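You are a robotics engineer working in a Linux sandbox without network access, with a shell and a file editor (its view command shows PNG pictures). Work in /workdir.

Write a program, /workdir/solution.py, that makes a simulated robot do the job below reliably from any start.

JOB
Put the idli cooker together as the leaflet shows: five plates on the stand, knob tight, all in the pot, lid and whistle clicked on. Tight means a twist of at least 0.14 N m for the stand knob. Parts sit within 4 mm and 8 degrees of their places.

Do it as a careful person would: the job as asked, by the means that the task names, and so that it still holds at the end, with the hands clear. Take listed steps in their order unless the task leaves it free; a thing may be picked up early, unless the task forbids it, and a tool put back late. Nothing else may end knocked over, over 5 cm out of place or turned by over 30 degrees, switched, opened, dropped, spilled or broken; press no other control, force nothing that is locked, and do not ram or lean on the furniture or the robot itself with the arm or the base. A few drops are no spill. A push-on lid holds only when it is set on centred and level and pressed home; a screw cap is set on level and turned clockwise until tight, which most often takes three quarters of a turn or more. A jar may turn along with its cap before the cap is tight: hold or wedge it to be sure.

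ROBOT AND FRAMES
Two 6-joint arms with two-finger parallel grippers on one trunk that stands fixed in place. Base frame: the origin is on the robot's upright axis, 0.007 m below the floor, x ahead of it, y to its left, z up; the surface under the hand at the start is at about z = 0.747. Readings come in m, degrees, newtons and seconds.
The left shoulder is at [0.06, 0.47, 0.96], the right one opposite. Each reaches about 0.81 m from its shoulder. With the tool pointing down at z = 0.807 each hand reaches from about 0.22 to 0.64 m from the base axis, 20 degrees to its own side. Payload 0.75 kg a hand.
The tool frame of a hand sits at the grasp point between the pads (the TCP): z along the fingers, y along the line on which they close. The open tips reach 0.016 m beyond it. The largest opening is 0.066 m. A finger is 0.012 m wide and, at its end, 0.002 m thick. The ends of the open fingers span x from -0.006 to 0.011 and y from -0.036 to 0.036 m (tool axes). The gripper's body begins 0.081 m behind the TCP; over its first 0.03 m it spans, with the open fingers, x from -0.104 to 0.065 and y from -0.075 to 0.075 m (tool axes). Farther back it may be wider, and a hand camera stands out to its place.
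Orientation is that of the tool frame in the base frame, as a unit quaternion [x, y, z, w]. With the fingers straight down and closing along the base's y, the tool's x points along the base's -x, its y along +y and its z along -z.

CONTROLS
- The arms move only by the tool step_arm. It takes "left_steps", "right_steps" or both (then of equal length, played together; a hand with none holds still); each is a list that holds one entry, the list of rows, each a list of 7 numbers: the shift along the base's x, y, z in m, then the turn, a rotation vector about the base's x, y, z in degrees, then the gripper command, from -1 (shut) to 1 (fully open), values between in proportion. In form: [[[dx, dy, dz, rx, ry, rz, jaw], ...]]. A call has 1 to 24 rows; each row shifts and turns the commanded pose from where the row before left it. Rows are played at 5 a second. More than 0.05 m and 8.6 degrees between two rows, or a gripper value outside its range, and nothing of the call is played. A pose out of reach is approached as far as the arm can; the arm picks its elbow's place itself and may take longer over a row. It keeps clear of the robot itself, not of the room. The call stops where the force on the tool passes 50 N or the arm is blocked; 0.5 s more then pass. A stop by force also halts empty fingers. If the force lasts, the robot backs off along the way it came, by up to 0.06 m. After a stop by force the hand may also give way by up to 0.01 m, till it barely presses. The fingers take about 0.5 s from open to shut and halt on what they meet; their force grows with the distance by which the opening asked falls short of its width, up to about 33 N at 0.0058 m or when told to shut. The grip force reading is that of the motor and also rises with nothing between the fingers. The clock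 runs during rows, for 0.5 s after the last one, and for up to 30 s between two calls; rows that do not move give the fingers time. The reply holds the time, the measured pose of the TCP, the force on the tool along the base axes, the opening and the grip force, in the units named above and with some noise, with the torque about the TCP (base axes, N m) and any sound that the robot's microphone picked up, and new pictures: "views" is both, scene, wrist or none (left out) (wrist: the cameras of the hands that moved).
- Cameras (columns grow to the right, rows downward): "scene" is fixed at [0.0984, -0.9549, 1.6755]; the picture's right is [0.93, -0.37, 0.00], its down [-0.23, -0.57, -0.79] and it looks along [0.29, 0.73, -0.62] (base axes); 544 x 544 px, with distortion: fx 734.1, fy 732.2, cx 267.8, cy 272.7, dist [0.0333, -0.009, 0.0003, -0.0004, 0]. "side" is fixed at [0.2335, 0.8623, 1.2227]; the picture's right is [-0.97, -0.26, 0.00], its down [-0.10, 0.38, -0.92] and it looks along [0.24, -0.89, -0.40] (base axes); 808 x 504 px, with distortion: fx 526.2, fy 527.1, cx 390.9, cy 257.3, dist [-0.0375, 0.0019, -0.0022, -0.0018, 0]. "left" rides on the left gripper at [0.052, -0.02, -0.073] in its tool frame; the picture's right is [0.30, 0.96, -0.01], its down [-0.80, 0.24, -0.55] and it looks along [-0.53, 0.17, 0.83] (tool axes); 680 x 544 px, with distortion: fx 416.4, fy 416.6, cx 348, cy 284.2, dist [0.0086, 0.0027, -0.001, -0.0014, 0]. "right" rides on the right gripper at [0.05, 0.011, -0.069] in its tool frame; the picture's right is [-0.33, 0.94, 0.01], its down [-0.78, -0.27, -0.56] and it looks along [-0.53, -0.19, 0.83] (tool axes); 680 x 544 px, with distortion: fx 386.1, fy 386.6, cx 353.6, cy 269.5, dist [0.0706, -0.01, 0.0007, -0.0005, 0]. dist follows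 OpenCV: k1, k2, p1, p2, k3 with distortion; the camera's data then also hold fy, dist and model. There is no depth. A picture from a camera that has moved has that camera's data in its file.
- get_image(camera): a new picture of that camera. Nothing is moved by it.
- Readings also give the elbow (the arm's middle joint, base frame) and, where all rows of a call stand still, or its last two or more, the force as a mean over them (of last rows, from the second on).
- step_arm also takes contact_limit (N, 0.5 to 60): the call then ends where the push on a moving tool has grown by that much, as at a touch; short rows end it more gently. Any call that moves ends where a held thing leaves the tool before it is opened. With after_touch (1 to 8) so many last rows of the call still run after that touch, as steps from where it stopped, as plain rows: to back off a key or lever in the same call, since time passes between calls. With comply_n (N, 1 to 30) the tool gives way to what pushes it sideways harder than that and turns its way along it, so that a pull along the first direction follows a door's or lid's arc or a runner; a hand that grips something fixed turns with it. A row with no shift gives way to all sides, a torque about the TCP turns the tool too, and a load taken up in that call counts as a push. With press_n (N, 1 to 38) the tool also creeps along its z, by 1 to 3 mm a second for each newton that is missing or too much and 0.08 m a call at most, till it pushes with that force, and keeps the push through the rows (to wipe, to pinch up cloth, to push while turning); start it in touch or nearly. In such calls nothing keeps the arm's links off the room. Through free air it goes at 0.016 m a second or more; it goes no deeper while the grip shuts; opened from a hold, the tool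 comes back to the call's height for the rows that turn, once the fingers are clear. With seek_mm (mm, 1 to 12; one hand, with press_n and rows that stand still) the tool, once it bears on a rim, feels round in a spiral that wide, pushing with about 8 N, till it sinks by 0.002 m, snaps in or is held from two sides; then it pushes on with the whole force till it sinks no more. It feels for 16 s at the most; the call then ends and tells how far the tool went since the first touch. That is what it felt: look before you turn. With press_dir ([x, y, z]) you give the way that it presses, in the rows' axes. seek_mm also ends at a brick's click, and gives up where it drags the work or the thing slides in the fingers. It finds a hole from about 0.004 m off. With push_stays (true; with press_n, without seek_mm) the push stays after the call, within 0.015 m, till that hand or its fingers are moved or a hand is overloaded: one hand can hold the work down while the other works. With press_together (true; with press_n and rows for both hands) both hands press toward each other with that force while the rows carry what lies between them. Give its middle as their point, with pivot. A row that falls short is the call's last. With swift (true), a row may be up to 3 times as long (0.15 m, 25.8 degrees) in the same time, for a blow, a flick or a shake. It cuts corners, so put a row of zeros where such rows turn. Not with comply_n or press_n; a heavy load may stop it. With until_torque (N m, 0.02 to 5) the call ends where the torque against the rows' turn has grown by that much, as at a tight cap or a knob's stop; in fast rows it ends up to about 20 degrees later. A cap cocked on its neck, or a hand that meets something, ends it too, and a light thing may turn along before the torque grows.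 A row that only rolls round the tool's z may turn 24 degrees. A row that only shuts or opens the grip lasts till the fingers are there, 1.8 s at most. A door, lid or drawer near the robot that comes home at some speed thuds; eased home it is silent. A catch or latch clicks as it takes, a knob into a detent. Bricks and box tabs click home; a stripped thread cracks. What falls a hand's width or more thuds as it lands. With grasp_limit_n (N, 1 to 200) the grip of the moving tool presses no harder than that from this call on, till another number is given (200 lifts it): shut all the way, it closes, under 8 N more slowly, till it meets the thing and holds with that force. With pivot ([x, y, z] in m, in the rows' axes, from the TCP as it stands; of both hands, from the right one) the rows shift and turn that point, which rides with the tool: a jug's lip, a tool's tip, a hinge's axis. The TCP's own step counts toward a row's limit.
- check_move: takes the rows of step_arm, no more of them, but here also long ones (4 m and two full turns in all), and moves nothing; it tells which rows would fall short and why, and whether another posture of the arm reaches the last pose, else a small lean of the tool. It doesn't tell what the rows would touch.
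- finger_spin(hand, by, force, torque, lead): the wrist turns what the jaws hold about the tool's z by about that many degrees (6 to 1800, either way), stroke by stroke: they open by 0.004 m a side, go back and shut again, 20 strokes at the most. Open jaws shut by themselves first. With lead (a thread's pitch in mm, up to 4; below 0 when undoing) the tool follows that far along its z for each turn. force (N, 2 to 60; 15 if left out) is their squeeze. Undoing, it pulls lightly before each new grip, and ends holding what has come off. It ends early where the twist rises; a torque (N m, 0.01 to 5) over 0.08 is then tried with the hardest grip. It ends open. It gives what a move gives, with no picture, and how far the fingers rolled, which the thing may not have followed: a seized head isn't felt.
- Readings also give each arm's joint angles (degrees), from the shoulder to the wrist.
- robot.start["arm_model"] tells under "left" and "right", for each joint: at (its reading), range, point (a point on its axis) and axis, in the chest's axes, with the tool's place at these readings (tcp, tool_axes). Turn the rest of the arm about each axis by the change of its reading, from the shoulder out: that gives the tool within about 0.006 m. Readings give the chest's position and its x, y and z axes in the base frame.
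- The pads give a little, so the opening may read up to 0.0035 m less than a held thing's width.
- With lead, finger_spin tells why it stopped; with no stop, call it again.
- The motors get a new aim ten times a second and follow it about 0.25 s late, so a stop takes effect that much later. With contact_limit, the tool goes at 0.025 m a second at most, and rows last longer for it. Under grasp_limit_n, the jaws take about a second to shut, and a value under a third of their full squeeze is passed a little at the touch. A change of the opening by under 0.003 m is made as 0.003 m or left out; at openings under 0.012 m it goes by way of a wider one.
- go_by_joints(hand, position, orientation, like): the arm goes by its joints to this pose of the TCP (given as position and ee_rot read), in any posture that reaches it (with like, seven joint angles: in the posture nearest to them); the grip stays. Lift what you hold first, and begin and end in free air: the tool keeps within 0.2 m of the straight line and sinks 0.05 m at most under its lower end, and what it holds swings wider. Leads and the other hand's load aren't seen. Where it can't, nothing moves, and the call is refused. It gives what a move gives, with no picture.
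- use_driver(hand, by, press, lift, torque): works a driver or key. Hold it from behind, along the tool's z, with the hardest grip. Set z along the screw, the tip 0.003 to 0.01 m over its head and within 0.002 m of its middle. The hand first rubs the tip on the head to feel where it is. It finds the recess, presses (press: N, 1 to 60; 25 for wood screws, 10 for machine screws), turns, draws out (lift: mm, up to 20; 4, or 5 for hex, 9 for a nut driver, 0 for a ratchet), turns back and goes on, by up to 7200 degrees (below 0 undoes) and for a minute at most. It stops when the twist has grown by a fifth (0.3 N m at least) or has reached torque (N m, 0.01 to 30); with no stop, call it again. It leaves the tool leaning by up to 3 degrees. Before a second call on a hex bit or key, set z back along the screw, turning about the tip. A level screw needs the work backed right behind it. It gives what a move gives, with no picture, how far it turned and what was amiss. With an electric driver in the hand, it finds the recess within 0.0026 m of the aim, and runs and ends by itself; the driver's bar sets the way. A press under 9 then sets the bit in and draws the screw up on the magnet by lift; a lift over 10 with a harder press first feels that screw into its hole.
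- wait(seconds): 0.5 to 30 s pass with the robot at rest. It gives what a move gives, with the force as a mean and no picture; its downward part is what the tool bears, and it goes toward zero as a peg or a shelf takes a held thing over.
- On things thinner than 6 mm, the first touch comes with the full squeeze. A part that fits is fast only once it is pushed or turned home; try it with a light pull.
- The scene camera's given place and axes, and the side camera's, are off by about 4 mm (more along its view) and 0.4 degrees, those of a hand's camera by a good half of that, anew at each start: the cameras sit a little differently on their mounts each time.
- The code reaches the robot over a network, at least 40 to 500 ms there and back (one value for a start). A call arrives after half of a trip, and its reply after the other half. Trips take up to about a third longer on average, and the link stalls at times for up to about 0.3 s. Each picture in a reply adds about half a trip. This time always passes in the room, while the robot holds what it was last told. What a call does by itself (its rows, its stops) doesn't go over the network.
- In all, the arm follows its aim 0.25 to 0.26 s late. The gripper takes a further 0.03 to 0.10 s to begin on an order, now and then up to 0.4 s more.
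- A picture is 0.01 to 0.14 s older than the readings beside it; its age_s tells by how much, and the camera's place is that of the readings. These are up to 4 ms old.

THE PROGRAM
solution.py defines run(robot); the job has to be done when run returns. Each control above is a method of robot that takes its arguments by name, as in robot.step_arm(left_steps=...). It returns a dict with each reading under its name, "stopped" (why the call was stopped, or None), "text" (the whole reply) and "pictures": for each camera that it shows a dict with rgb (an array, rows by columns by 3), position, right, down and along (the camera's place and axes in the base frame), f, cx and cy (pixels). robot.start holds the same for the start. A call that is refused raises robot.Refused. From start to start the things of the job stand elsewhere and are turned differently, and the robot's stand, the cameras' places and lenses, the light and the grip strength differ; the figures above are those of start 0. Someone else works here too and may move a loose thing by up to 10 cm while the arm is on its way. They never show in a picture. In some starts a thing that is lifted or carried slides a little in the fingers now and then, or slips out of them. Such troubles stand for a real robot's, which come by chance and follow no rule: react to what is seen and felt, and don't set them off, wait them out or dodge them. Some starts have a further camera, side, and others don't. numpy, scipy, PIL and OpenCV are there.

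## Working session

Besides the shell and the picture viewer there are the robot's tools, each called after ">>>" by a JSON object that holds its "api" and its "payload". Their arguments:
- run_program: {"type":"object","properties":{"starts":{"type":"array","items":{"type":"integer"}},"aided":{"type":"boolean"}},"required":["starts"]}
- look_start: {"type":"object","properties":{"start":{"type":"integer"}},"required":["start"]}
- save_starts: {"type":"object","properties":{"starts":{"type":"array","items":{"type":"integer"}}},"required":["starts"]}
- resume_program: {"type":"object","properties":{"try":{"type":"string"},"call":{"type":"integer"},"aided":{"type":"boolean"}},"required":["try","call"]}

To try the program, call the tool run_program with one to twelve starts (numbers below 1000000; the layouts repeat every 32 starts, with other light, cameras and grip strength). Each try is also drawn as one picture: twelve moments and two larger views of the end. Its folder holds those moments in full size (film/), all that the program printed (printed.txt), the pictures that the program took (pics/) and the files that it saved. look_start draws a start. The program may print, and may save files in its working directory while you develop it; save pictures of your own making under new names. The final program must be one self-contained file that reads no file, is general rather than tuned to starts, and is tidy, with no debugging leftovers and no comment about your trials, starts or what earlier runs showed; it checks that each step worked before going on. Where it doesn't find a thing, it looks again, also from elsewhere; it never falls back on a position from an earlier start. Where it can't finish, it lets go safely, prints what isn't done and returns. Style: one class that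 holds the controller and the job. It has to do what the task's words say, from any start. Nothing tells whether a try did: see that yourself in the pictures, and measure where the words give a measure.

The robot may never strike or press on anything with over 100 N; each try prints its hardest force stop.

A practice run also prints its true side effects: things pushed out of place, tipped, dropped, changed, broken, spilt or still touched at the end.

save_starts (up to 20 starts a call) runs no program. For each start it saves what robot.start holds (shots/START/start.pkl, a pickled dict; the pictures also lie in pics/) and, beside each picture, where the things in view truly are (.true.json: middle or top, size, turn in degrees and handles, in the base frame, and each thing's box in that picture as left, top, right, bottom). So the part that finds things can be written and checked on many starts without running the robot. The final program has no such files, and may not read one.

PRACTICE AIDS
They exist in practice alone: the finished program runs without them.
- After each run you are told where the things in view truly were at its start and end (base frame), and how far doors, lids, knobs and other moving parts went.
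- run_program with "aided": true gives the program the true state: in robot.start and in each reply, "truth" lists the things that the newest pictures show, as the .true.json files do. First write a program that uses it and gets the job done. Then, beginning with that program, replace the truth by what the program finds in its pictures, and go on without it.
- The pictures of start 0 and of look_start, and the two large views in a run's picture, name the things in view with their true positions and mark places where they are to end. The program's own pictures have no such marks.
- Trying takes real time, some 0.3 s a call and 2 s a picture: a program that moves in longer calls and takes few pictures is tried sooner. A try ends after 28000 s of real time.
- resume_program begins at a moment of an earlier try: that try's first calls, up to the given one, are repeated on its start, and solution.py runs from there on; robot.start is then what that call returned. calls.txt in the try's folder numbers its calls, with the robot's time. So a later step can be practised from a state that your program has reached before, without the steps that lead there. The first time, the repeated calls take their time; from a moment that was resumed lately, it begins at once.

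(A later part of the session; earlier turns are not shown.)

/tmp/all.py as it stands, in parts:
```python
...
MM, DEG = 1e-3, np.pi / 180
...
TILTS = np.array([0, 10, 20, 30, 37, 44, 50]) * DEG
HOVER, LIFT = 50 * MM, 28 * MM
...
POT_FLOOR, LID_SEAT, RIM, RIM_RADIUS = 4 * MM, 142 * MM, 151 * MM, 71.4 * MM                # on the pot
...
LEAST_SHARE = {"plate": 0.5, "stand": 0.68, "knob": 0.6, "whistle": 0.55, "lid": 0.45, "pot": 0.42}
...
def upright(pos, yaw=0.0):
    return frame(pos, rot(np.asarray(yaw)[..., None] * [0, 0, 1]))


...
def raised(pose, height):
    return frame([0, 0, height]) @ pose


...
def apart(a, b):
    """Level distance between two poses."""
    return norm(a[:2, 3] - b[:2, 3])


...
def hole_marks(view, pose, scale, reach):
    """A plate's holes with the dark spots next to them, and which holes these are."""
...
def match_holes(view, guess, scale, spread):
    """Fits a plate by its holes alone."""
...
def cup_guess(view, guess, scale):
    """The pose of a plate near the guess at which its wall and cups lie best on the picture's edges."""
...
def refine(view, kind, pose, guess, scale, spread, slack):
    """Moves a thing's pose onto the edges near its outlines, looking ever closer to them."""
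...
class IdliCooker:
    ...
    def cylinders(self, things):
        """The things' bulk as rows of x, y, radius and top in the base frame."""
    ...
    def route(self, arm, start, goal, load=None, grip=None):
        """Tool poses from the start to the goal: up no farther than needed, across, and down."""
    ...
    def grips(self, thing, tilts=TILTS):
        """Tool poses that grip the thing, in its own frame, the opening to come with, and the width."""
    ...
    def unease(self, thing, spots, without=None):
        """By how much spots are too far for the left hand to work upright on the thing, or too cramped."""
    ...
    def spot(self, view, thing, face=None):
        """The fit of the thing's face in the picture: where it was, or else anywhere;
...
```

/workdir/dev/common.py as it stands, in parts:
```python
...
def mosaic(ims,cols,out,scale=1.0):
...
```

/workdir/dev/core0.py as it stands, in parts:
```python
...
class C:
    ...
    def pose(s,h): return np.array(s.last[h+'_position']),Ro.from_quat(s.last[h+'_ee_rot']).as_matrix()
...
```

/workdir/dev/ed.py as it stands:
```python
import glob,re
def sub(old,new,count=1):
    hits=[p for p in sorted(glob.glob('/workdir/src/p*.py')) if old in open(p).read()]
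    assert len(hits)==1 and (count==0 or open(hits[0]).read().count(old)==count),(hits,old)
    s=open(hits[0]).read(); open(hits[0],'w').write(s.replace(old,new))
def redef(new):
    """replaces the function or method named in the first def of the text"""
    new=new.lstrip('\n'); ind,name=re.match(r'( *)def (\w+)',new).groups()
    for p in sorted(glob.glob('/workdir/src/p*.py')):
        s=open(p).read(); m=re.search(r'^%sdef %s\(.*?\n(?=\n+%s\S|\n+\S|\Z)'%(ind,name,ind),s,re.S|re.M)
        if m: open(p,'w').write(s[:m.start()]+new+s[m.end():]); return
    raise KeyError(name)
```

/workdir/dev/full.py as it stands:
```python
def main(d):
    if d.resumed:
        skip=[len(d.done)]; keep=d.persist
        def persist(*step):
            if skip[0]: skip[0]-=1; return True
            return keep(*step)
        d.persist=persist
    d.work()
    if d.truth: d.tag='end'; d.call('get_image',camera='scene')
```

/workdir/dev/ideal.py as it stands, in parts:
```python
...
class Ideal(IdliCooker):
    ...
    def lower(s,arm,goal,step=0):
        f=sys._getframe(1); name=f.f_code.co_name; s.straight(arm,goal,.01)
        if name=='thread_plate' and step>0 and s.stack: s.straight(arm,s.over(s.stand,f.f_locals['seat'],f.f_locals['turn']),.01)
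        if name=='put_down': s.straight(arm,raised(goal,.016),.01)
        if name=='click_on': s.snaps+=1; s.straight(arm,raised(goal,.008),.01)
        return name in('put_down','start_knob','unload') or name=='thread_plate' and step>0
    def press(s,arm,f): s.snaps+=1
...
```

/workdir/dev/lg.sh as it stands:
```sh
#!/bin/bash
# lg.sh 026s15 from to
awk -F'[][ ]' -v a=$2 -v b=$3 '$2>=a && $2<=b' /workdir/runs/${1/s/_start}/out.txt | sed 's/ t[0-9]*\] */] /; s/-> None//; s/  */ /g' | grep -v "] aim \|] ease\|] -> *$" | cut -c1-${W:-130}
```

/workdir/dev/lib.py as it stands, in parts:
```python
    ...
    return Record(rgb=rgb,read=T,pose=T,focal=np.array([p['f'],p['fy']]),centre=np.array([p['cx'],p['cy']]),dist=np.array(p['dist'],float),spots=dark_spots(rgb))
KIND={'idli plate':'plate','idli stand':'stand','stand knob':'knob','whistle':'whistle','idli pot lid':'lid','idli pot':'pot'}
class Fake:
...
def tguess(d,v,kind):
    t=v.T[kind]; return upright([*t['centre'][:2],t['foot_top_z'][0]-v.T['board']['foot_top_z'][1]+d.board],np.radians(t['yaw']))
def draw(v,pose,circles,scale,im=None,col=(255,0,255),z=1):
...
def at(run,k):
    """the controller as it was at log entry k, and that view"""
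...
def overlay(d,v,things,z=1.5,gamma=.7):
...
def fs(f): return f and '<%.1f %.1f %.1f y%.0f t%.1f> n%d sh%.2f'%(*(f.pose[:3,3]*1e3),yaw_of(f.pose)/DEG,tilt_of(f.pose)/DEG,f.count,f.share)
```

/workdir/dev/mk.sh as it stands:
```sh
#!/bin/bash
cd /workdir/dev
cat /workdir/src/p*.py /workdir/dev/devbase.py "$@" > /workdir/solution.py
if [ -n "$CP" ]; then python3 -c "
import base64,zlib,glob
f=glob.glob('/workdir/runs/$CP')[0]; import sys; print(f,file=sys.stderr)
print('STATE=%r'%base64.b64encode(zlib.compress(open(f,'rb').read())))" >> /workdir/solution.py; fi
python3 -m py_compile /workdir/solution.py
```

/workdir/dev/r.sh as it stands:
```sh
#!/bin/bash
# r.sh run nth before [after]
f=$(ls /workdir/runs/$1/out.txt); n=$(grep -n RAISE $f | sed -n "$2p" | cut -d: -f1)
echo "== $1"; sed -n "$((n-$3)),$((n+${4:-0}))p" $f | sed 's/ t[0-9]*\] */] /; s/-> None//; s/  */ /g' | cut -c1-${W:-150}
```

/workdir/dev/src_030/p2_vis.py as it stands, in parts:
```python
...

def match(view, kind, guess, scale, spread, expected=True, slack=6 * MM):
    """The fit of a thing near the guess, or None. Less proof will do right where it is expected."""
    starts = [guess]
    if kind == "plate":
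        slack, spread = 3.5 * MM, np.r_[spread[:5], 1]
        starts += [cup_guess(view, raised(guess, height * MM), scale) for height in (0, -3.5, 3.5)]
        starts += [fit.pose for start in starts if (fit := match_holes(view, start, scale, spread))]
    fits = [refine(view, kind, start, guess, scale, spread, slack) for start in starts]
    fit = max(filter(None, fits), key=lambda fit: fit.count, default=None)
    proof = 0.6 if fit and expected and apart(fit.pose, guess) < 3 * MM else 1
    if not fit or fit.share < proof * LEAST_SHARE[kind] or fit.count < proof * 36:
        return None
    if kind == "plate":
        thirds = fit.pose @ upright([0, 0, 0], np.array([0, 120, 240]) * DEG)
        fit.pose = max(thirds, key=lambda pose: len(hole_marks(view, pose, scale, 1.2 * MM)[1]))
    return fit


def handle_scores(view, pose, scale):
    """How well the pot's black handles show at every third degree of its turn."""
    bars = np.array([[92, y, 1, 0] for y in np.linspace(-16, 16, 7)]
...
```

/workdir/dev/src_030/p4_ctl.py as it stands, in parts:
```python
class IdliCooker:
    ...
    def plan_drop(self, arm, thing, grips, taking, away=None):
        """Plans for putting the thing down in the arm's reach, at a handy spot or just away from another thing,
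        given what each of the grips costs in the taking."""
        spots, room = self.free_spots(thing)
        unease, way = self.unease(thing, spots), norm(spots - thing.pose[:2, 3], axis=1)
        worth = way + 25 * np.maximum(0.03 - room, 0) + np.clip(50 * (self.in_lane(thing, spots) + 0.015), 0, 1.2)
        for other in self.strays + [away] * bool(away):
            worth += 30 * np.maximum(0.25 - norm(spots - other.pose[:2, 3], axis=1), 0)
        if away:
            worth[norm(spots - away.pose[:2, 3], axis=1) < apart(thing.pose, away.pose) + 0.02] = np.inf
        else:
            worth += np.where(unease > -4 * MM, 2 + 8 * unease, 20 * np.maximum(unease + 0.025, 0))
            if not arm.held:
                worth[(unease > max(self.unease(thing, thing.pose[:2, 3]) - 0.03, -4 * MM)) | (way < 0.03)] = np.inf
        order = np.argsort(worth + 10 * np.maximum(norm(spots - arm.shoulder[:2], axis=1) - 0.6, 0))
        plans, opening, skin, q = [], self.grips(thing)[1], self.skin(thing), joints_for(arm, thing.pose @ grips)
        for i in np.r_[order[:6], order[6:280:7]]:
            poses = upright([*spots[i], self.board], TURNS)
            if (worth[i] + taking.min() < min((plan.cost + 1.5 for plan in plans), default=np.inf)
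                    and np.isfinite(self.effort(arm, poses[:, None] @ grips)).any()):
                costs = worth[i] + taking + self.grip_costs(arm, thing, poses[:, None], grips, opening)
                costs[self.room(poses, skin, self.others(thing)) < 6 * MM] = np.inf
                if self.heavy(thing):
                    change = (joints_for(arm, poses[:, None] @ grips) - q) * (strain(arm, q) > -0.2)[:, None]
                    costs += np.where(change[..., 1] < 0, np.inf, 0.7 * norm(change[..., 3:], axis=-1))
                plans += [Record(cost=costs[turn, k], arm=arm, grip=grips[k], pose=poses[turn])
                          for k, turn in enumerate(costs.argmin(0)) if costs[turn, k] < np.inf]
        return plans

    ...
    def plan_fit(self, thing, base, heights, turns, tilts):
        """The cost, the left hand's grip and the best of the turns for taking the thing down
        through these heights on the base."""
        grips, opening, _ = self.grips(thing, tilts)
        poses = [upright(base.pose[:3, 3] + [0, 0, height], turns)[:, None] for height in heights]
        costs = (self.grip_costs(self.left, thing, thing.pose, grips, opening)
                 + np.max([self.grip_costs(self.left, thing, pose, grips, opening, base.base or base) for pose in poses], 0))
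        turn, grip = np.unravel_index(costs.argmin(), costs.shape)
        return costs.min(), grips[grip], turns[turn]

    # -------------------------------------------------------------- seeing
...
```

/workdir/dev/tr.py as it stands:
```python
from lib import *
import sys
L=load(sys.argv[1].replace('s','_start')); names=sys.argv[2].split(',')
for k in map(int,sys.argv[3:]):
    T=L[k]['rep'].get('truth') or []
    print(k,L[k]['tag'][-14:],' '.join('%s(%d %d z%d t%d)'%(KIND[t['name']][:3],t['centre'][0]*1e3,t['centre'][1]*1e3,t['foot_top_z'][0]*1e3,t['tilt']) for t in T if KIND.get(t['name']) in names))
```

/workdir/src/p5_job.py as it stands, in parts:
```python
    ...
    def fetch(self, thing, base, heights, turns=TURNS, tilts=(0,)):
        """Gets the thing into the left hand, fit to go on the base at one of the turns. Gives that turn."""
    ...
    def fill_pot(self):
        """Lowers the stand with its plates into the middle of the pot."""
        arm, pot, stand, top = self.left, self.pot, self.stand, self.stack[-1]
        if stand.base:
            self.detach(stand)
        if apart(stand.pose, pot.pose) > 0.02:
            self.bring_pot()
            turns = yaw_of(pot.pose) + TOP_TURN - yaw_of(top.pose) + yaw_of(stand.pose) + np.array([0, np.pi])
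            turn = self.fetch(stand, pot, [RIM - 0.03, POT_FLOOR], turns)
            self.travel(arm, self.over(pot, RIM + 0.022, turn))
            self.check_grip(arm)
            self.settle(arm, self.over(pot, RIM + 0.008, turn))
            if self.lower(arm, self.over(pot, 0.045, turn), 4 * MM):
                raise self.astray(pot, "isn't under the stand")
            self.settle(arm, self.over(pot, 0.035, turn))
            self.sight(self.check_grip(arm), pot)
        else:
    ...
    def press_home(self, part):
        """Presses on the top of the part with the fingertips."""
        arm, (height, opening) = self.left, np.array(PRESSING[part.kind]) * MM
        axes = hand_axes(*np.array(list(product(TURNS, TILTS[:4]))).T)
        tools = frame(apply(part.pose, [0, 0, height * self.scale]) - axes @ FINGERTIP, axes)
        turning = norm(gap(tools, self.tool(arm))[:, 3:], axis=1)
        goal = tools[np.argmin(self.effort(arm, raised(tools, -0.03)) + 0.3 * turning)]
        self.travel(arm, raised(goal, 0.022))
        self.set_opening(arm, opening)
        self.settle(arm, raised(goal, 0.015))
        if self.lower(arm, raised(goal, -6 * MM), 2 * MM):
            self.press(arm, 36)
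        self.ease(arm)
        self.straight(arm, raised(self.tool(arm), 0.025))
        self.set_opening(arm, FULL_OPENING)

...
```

```bash
cd /workdir/dev; python3 ev.py 030; grep -v "settle\|travel\|sight\|ease\|lower\|roll\|press\|check_grip\|let_go\|end_stroke\|grasp\|grip <\| -> True $\|make_room\|review" ../runs/030_start31/out.txt | sed 's/ t[0-9]*\] */] /' | awk 'NR>2' | grep -v "^\[[0-9]*\] -> " | cut -c1-175 | head -64
```

```text
030_start0 t1682 st1.0/4 kn121.0 lid0.0/144.0 wh0.0/38.0 stag[60, 60, 61, 60] top60 tilt0.0 tw2 0.33 R1 
030_start11 t1767 st1.0/4 kn120.8 lid0.0/144.2 wh0.0/38.0 stag[60, 59, 61, 60] top62 tilt0.0 tw3 0.32 R1 
030_start26 t1447 st1.0/3 kn121.6 lid0.0/142.9 wh0.0/38.5 stag[60, 60, 60, 60] top60 tilt0.0 tw3 0.29 R1 
030_start28 t1705 st1.0/4 kn120.8 lid0.0/142.9 wh0.0/38.3 stag[58, 60, 60, 60] top60 tilt0.0 tw2 0.31 R3 
030_start29 t1365 st1.0/4 kn120.4 lid0.0/143.1 wh0.0/38.5 stag[60, 61, 59, 60] top60 tilt0.0 tw4 0.34 R0 
030_start30 t1758 st1.4/4 kn120.4 lid0.0/143.9 wh0.0/38.8 stag[-61, 63, 59, 59] top60 tilt0.0 tw2 0.33 R0 
030_start31 t1756 st206.5/0 kn120.6 lid470.6/0.0 wh339.9/-10.8 stag[61, 60, 60, 60] top72 tilt0.0 tw2 0.34 R11 
[79] thread_plate 1
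[79] plan_fit plate 4 stand (0.103 0.023) arr(24,) arr(7,) -> (1.631 <-1.9 -1.9 35.0 y45 t30.0> -1.833) 
[79] plan_fit plate 4 stand (0.103 0.023) arr(24,) arr(7,) -> (1.631 <-1.9 -1.9 35.0 y45 t30.0> -1.833) 
[79] plan_fit plate 4 stand (0.103 0.023) arr(24,) arr(7,) -> (1.631 <-1.9 -1.9 35.0 y45 t30.0> -1.833) 
[79] locate left stand
[81] take left plate 4 <-1.9 -1.9 35.0 y45 t30.0>
[94] search plate 4
[106] thread_plate 1
[106] plan_fit plate 4 stand (0.103 0.023) arr(24,) arr(7,) -> (1.696 <-1.9 -1.9 35.0 y45 t30.0> -1.833) 
[106] plan_fit plate 4 stand (0.103 0.023) arr(24,) arr(7,) -> (1.696 <-1.9 -1.9 35.0 y45 t30.0> -1.833) 
[106] plan_fit plate 4 stand (0.103 0.023) arr(24,) arr(7,) -> (1.696 <-1.9 -1.9 35.0 y45 t30.0> -1.833) 
[106] locate left stand
[108] take left plate 4 <-1.9 -1.9 35.0 y45 t30.0>
[150] threaded plate 4
[155] RAISE thread_plate 1 : the plate isn't on the stand
[155] threaded plate 4
[158] search stand
[174] thread_plate 1
[181] thread_plate 2
[181] bring stand
[181] shift stand
[181] plan_shift stand None -> (2.418 <-0.9 -1.5 129.4 y60 t20.0> <370.0 70.0 745.5 y0 t0.0> right) 
[181] take right stand <-0.9 -1.5 129.4 y60 t20.0>
[204] put_down right <370.0 70.0 745.5 y0 t0.0>
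[221] plan_fit plate 5 stand (0.103 0.03105) [-0.7813] arr(7,) -> (inf <-3.0 -0.0 33.9 y-180 t0.0> -0.7813) 
[221] shift plate 5
[221] plan_shift plate 5 None -> (6.47 <3.4 2.0 34.8 y-150 t37.0> <450.0 -70.0 745.5 y-135 t0.0> right) 
[221] take right plate 5 <3.4 2.0 34.8 y-150 t37.0>
[240] put_down right <450.0 -70.0 745.5 y-135 t0.0>
[259] bring stand
[259] plan_fit plate 5 stand (0.103 0.03105) [-0.7813] arr(7,) -> (1.91 <-0.7 -2.6 35.0 y75 t30.0> -0.7813) 
[259] plan_fit plate 5 stand (0.103 0.03105) [-0.7813] arr(7,) -> (1.91 <-0.7 -2.6 35.0 y75 t30.0> -0.7813) 
[259] take left plate 5 <-0.7 -2.6 35.0 y75 t30.0>
[319] threaded plate 5
[330] thread_plate 3
[330] bring stand
[330] plan_fit plate 3 stand (0.103 0.0511) [0.2657] arr(7,) -> (1.733 <0.3 1.1 34.6 y75 t10.0> 0.2657) 
[330] plan_fit plate 3 stand (0.103 0.0511) [0.2657] arr(7,) -> (1.733 <0.3 1.1 34.6 y75 t10.0> 0.2657) 
[330] plan_fit plate 3 stand (0.103 0.0511) [0.2657] arr(7,) -> (1.733 <0.3 1.1 34.6 y75 t10.0> 0.2657) 
[330] take left plate 3 <0.3 1.1 34.6 y75 t10.0>
[381] threaded plate 3
[390] thread_plate 4
[390] bring stand
[390] plan_fit plate 2 stand (0.103 0.07115) [1.3274] arr(7,) -> (0.1706 <-2.6 -1.5 33.9 y-150 t0.0> 1.327) 
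[390] plan_fit plate 2 stand (0.103 0.07115) [1.3274] arr(7,) -> (0.1706 <-2.6 -1.5 33.9 y-150 t0.0> 1.327) 
[390] plan_fit plate 2 stand (0.103 0.07115) [1.3274] arr(7,) -> (0.1706 <-2.6 -1.5 33.9 y-150 t0.0> 1.327) 
[390] take left plate 2 <-2.6 -1.5 33.9 y-150 t0.0>
[438] threaded plate 2
[446] thread_plate 5
[446] bring stand
[446] plan_fit plate 1 stand (0.103 0.0912) [2.3721] arr(7,) -> (0.04931 <-2.9 0.8 33.9 y165 t0.0> 2.372) 
[446] plan_fit plate 1 stand (0.103 0.0912) [2.3721] arr(7,) -> (0.04931 <-2.9 0.8 33.9 y165 t0.0> 2.372) 
[446] plan_fit plate 1 stand (0.103 0.0912) [2.3721] arr(7,) -> (0.04931 <-2.9 0.8 33.9 y165 t0.0> 2.372) 
[446] take left plate 1 <-2.9 0.8 33.9 y165 t0.0>
[484] threaded plate 1
[490] start_knob 
[490] bring stand
[490] fetch knob stand (0.1213)
[490] plan_fit knob stand (0.1213) arr(24,) (0) -> (inf <0.0 0.0 22.7 y-180 t0.0> -3.142) 
[490] shift knob
[490] plan_shift knob None -> (2.705 <-0.9 -1.6 22.9 y60 t10.0> <330.0 -40.0 745.5 y15 t0.0> right) 
[490] take right knob <-0.9 -1.6 22.9 y60 t10.0>
[507] put_down right <330.0 -40.0 745.5 y15 t0.0>
[525] plan_fit knob stand (0.1213) arr(24,) (0) -> (1.909 <0.0 0.0 22.7 y60 t0.0> -1.833) 
```

```bash
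cd /workdir/dev; grep -B4 -A4 "STOP" ../runs/030_start28/out.txt | sed 's/ t[0-9]*\] */] /' | cut -c1-200 | tail -10; ./r.sh 030_start28 2 7 3 | cut -c1-170
```

```text
--
[922] travel left <342.9 126.8 996.6 y-45 t0.0> -> None 
[924] settle left <342.9 126.8 989.6 y-45 t0.0> -> None  at <342.5 126.5 988.7 y-45 t0.2> F6.2 T0.05 w0.0
[928] !! heard : snap
[931] lower left <342.9 126.8 968.6 y-45 t0.0> 0.002 -> True  at <342.5 126.9 974.0 y-45 t0.3> F20.8 T-0.06 w0.0
[942] STOP stopped in row 1 (left hand): the force on the tool passed its limit at 50 N (the readings are from after the stop); the commanded pose is now the measured one
[942] press left 36 -> None  at <341.8 126.3 974.0 y-45 t0.5> F-1.1 T-0.02 w0.0
[943] ease left -> None  at <342.7 126.7 974.0 y-45 t0.5> F1.0 T0.02 w0.0
[945] ease left -> None  at <343.9 125.9 1009.0 y-45 t1.6> F-5.0 T-0.02 w66.0
[945] ease right -> None  at <337.6 -458.7 1058.0 y0 t0.5> F-1.1 T-0.03 w66.0
== 030_start28
[784] sight view784 lid -> True <368.9 -61.3 757.4 y0 t0.0>
[786] settle left <368.9 -61.4 825.2 y-60 t10.0> 0.0015 at <368.4 -60.3 824.1 y-60 t9.7> F3.5 T0.03 w45.8
[790] lower left <368.9 -61.4 798.2 y-60 t10.0> 0.0035 -> False at <368.2 -58.9 797.3 y-60 t9.2> F1.9 T0.00 w45.8
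[799] settle left <368.9 -61.4 797.2 y-60 t10.0> at <368.1 -60.6 795.3 y-60 t9.7> F9.5 T0.08 w45.8
[800] grip <0.1 -0.2 39.4 y-60 t10.0> w23.5
[801] -> 0 
[801] line_up pot 0.151 0 plate 5
[801] RAISE travel left <339.6 129.1 971.5 y-60 t10.0> : there is no free way for the hand
[801] ease left at <368.1 -60.5 820.7 y-60 t9.6> F-9.4 T-0.01 w23.5
[802] unload left
[802] put_down left <360.0 -70.0 757.2 y0 t0.0>
```

```bash
cd /workdir/dev; sed 's/ t[0-9]*\] */] /' ../runs/030_start31/out.txt | awk '/fill_pot/{f=1} f' | grep "plan_\|RAISE\|shift" | cut -c1-150 | head -9; ./lg.sh 030s31 83 93 | cut -c1-150;  ./lg.sh 030s31 125 157 | cut -c1-150; python3 tr.py 030s31 stand 83 151
```

```text
[707] shift stand
[707] plan_shift stand None -> (3.038 <-0.5 1.8 146.5 y-75 t10.0> <560.0 230.0 745.5 y45 t0.0> left) 
[742] shift stand
[742] plan_shift stand None -> None 
[742] shift pot
[742] plan_shift pot None -> (3.418 <-53.6 -49.3 143.0 y135 t0.0> <380.0 0.0 745.5 y-30 t0.0> right) 
[783] shift pot
[783] plan_shift pot None -> (0.2558 <-15.9 71.1 143.0 y15 t0.0> <360.0 170.0 745.5 y-45 t0.0> left) 
[833] plan_fit stand pot (0.121 0.004) [-0.4663, 2.6753] (0) -> (inf <0.0 0.0 146.3 y-180 t0.0> -0.4663) 
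[83] sight view83 plate 4 -> True <394.8 73.5 745.1 y-118 t0.0>
[86] settle left <394.1 76.0 808.1 y-73 t30.0> 0.0015 at <394.0 75.9 806.6 y-74 t29.7> F5.8 T-0.01 w38.0
[92] lower left <394.1 76.0 781.1 y-73 t30.0> 0.0035 -> True at <395.1 75.0 787.6 y-73 t30.4> F13.7 T0.01 w37.8
[92] RAISE grasp left plate 4 <-1.9 -1.9 35.0 y45 t30.0> : the plate is in the fingers' way
[125] settle left <363.5 81.0 779.9 y-74 t30.0> at <363.1 81.2 779.8 y-74 t29.8> F-8.1 T-0.14 w38.0
[126] grip <-1.4 -1.4 35.2 y45 t30.0> w17.5
[129] travel left <397.7 -82.2 938.6 y-60 t30.0> 
[130] settle left <397.7 -82.2 926.4 y-60 t30.0> 0.002 at <397.3 -83.3 928.8 y-60 t30.0> F4.3 T-0.02 w17.5
[131] check_grip left -> view131 grip <-1.2 -2.1 34.1 y45 t29.9> w17.5
[132] settle left <397.0 -82.2 911.1 y-60 t29.9> at <396.5 -81.7 910.7 y-59 t29.7> F5.9 T-0.02 w17.5
[136] lower left <397.0 -82.2 890.7 y-60 t29.9> -> False at <396.7 -81.4 890.9 y-60 t29.3> F5.0 T0.01 w17.5
[147] lower left <397.0 -82.2 803.1 y-60 t29.9> 0.004 -> False at <395.7 -78.6 796.5 y-59 t28.5> F4.1 T0.02 w17.5
[147] let_go left 0.1265
[150] threaded plate 4
[152] travel left <331.7 -37.7 951.9 y-59 t10.0> 
[154] travel left <324.6 -50.9 951.8 y-49 t10.0> 
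[155] -> False 
[155] RAISE thread_plate 1 : the plate isn't on the stand
[155] threaded plate 4
[157] travel left <331.1 -37.7 951.6 y-59 t10.0> 
83 ate/take/grasp sta(403 -85 z744 t0)
151 plate/threaded sta(402 -82 z744 t0)
```

```bash
cd /workdir/dev; cat > t11.py <<'E'
from lib import *
import sys
run=sys.argv[1].replace('s','_start')
for k in sys.argv[2:]:
    d,v=at(run,int(k)); p=max((p for p in d.plates if apart(p.pose,d.stand.pose)<.01),key=lambda p:p.pose[2,3]); d.stack=[p]
    f=d.spot(v,d.stand); print(k,fs(f),'want z %.1f'%(p.pose[2,3]*1e3),[(round(t['foot_top_z'][0]*1e3),t['tilt']) for t in v.truth if t['name']=='idli plate' and norm(t['centre'][:2]-p.pose[:2,3])<.02])
E
python3 t11.py 030s31 151 153 155 156 158
```

```text
151 None want z 756.7 [(755, 0)]
153 None want z 756.7 [(755, 0)]
155 None want z 756.7 [(755, 0)]
156 None want z 756.7 [(755, 0)]
158 <397.6 -81.0 756.1 y-105 t0.3> n152 sh0.50 want z 756.7 [(755, 0)]
```

```bash
cd /workdir/dev; sed -n 169,224p ../src/p2_vis.py; Z=.7 python3 sv.py 030s31:151:top 030s31:153:top
```

```text
def outline_marks(view, pose, outlines, scale, reach):
    """Points on a round thing's outlines with the edge pixels next to them and their normals,
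    and how many of its points are in sight."""
    marks, in_sight = [], 0
    for tone, sign, circles in outlines:
        spokes = np.vstack([circle(radius * MM, z * MM, 90 if sign else 60) for radius, z, *_ in circles])
        points = spokes + np.r_[circles[0][2:] or (0, 0), 0] * MM
        pixels = project(view, apply(pose, scale * points))
        normals = project(view, apply(pose, scale * (points + np.cross([0, 0, 0.01], spokes)))) - pixels
        normals = normals[:, ::-1] * [-1, 1] / (norm(normals, axis=1)[:, None] + 1e-9)
        span = np.clip(reach * view.focal[0] / norm(apply(pose, scale * points) - view.pose[:3, 3], axis=1), 2.5, 40)
        lines = pixels[:, None] + (np.linspace(-1, 1, 41) * span[:, None])[..., None] * normals[:, None]
        keep = sample(view.clear, lines).all(1)
        if len(circles) > 1:
            keep &= np.isin(np.arange(len(points)), cv2.convexHull(pixels.astype(np.float32), returnPoints=False))
        values = sample(view.tones[tone], lines)
        slopes = (values[:, 2:] - values[:, :-2]) * 10 / span[:, None]
        slopes = sign * slopes if sign else 2 * np.maximum(abs(slopes) - gaussian_filter(abs(slopes), (0, 0.025 / reach)), 0)
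        best = (slopes * np.hanning(79)[20:-20])[:, 1:-1].argmax(1) + 1
        a, b, c = (slopes[np.arange(len(best)), best + k] for k in (-1, 0, 1))
        offset = (best - 19 + np.clip((a - c) / np.minimum(2 * (a + c - 2 * b), -1e-9), -1, 1)) * span / 20
        found = keep & (b > 0.025) & (b >= np.maximum(a, c))
        marks.append((points[found], (pixels + offset[:, None] * normals)[found], normals[found]))
        in_sight += keep.sum()
    return [np.vstack(column) for column in zip(*marks)], in_sight


def cup_guess(view, guess, scale):
    """The pose of a plate near the guess at which its wall and cups lie best on the picture's edges."""
    cells = np.dstack([*np.mgrid[-80:81, -80:81] * MM, np.full((161, 161), FACE)])
    pixels = project(view, apply(guess, scale * cells))
    flat = sample(view.tones["steel"], pixels)
    slope = cv2.Sobel(flat, -1, 0, 1) + 1j * cv2.Sobel(flat, -1, 1, 0)
    slope -= gaussian_filter(slope, 1.5)
    grain = gaussian_filter(slope**2 / (abs(slope) ** 2 + 0.01) * sample(view.clear, pixels), 0.8)
    spokes = np.exp(1j * np.arange(0, 360, 15) * DEG)
    x, y, turns = np.mgrid[-12:13:1.5, -12:13:1.5, -60 * DEG:60 * DEG:2.5 * DEG].reshape(3, -1, 1, 1)
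    turned = np.exp(1j * turns) * (CREASES[:, :2] @ [[1], [1j]] + CREASES[:, 2:] * spokes)
    met = grain[np.int32(turned.real + x + 80.5), np.int32(turned.imag + y + 80.5)]
    best = np.argmax(((met @ spokes**-2).sum(1) * np.exp(-2j * turns.ravel())).real)
    return guess @ upright(np.array([x.flat[best], y.flat[best], 0]) * MM * scale, turns.flat[best])


def refine(view, kind, pose, guess, scale, spread, slack):
    """Moves a thing's pose onto the edges near its outlines, looking ever closer to them."""
    guess = guess @ upright([0, 0, 0], yaw_of(inv(guess) @ pose))
    for reach in (slack, max(0.6 * slack, 2.5 * MM), 2.2 * MM, 1.2 * MM):
        marks, in_sight = outline_marks(view, pose, OUTLINES[kind], scale, reach)
        if len(marks[0]) < 12:
            return None
        density = view.focal[0] / norm(apply(pose, scale * marks[0]) - view.pose[:3, 3], axis=1).mean()
        pose, misses, info = fit_pose(view, pose, *marks, guess, spread, scale, EDGE_NOISE, max(0.4, reach * density / 4))
    count = np.sum(abs(misses) < max(0.7, 0.4 * MM * density))
    return Record(pose=pose, info=info, count=count, share=count / in_sight)

Traceback (most recent call last):
  File "/workdir/dev/sv.py", line 11, in <module>
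    t=d.face(v.arm.held) if n=='held' else d.stack[-1] if n=='top' else next(t for t in d.things if t.name.replace(' ','')==n)
                                           ~~~~~~~^^^^
IndexError: list index out of range
```

View /workdir/dev/m0.png

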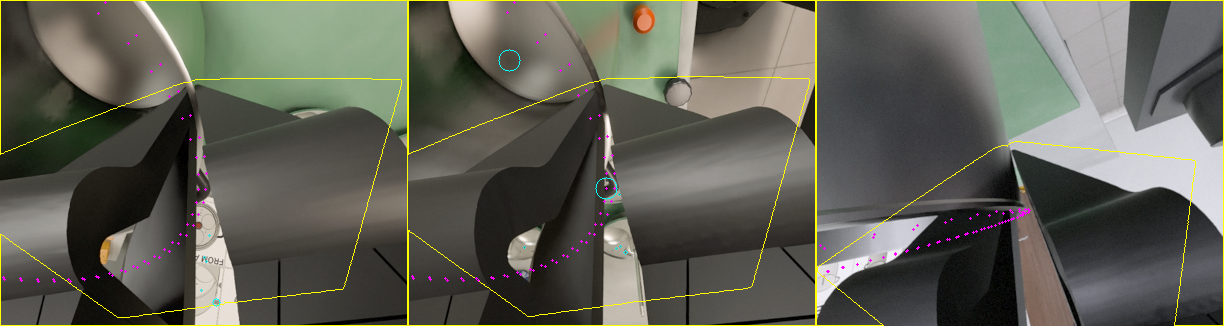

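```bash
cd /workdir/dev; cat > t11.py <<'E'
from lib import *
import sys,lib
run=sys.argv[1].replace('s','_start'); ims=[]
LEAST_SHARE['plate']=.2
for k in sys.argv[2:]:
    d,v=at(run,int(k)); p=max((p for p in d.plates if apart(p.pose,d.stand.pose)<.01),key=lambda p:p.pose[2,3]); d.stack=[p]
    f=d.spot(v,d.stand); print(k,fs(f),'want',(p.pose[:3,3]*1e3).round(1),[(round(t['foot_top_z'][0]*1e3),t['tilt']) for t in v.truth if t['name']=='idli plate' and norm(t['centre'][:2]-p.pose[:2,3])<.02], f and len(hole_marks(v,f.pose,d.scale,1.2*MM)[1]))
    ims.append(overlay(d,v,[('plate',(f or p).pose)],.8)[:260])
mosaic(ims[:2],2,'m0.png')
E
python3 t11.py 030s31 151 153 155 156 158
```

```text
151 None want [398.7 -83.9 756.7] [(755, 0)] None
153 <397.2 -80.9 756.3 y-105 t0.0> n147 sh0.49 want [398.7 -83.9 756.7] [(755, 0)] 8
155 <397.2 -80.8 756.7 y-105 t0.4> n150 sh0.50 want [398.7 -83.9 756.7] [(755, 0)] 8
156 <397.4 -81.0 756.4 y-105 t0.1> n143 sh0.47 want [398.7 -83.9 756.7] [(755, 0)] 8
158 <397.6 -81.0 756.1 y-105 t0.3> n152 sh0.50 want [398.7 -83.9 756.7] [(755, 0)] 8
```

View /workdir/dev/m0.png

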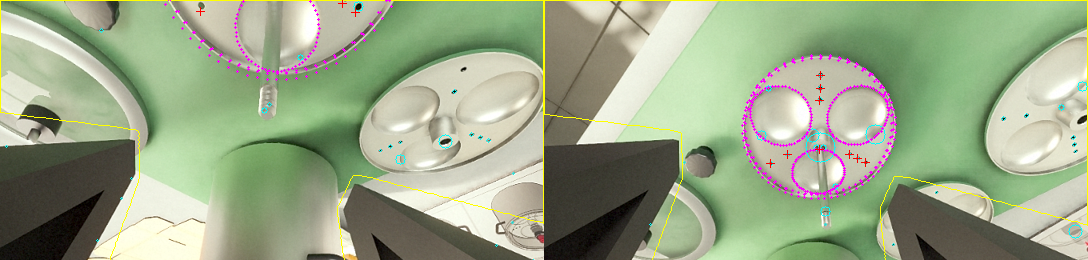

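```bash
cd /workdir/dev; cat > e_tmp.py <<'E'
from ed import *
redef('''
def match(view, kind, guess, scale, spread, expected=True, slack=6 * MM):
    """The fit of a thing near the guess, or None. Fewer edges will do right where it is expected,
    or where a plate's holes show."""
    starts, holes = [guess], 0
    if kind == "plate":
        slack, spread = 3.5 * MM, np.r_[spread[:5], 1]
        starts += [cup_guess(view, raised(guess, height * MM), scale) for height in (0, -3.5, 3.5)]
        starts += [fit.pose for start in starts if (fit := match_holes(view, start, scale, spread))]
    fits = [refine(view, kind, start, guess, scale, spread, slack) for start in starts]
    fit = max(filter(None, fits), key=lambda fit: fit.count, default=None)
    if not fit:
        return None
    if kind == "plate":
        thirds = fit.pose @ upright([0, 0, 0], np.array([0, 120, 240]) * DEG)
        counts = [len(hole_marks(view, pose, scale, 1.2 * MM)[1]) for pose in thirds]
        fit.pose, holes = thirds[np.argmax(counts)], max(counts)
    proof = 0.6 if holes >= 5 or expected and apart(fit.pose, guess) < 3 * MM else 1
    return fit if fit.share >= proof * LEAST_SHARE[kind] and fit.count >= proof * 36 else None
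''')
sub("turn = self.fetch(stand, pot, [RIM - 0.03, POT_FLOOR], turns)","turn = self.fetch(stand, pot, [RIM - 0.03, POT_FLOOR], turns, TILTS[:3])")
sub('''                worth[(unease > max(self.unease(thing, thing.pose[:2, 3]) - 0.03, -4 * MM)) | (way < 0.03)] = np.inf
''','''                now = self.unease(thing, thing.pose[:2, 3])
                worth[(unease > max(now - 0.03, now / 2 - 4 * MM, -4 * MM)) | (way < 0.03)] = np.inf
''')
sub('''        turn, grip = np.unravel_index(costs.argmin(), costs.shape)
        return costs.min(), grips[grip], turns[turn]
''','''        above = [*base.pose[:2, 3], self.cylinders([base])[:, 3].max() + 0.025]
        order = np.argsort(costs.ravel())[:np.isfinite(costs).sum()]
        for turn, k in zip(*np.unravel_index(np.r_[order[:3], order[3::1 + len(order) // 10]], costs.shape)):
            if self.route(self.left, raised(thing.pose @ grips[k], LIFT), upright(above, turns[turn]) @ grips[k],
                          thing, inv(grips[k])) is not None:
                return costs[turn, k], grips[k], turns[turn]
        return np.inf, None, None
''')
sub('''        if self.lower(arm, raised(goal, -6 * MM), 2 * MM):
            self.press(arm, 36)''','''        snaps = self.snaps
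        if self.lower(arm, raised(goal, -6 * MM), 2 * MM) and self.snaps == snaps:
            self.press(arm, 36)''')
E
python3 e_tmp.py; (timeout 1500 python3 ideal.py "range(32)" 0 > id0.txt 2>&1; timeout 1500 python3 ideal.py "range(32)" 100 > id1.txt 2>&1;  timeout 1500 python3 ideal.py "range(32)" 200 > id2.txt 2>&1 ) > /dev/null 2>&1 &
sleep 540; cat id0.txt | wc -l; grep "Set\|!\|File" id0.txt | cut -c1-250
```

```text
32
15 26s pl20 R:kn20> pl0 pl0 pl0 pl0 kn0 st0> wh0> R:po37> st0 li30 wh0 !room1 
25 23s pl10 st0>^3 pl37>^3 !room-4 pl0 pl10 pl0 pl0 kn0 wh0> R:po37>^3 st0 li20 wh0 
```

```bash
cd /workdir/dev; cp -r ../src src_031; ./mk.sh full.py; sleep 500; grep "Set\|!\|File" id1.txt | cut -c1-250
```

```text
15 25s pl20 R:kn20> pl0 pl0 pl0 pl0 kn0 st0> wh0> R:po37> st0 li30 wh0 !room1 
25 22s pl10 st0>^3 pl37>^3 !room-5 pl0 pl0 pl0 pl0 kn0 wh0> R:po37>^3 st0 (mv stand) st0 li20 wh0 
```

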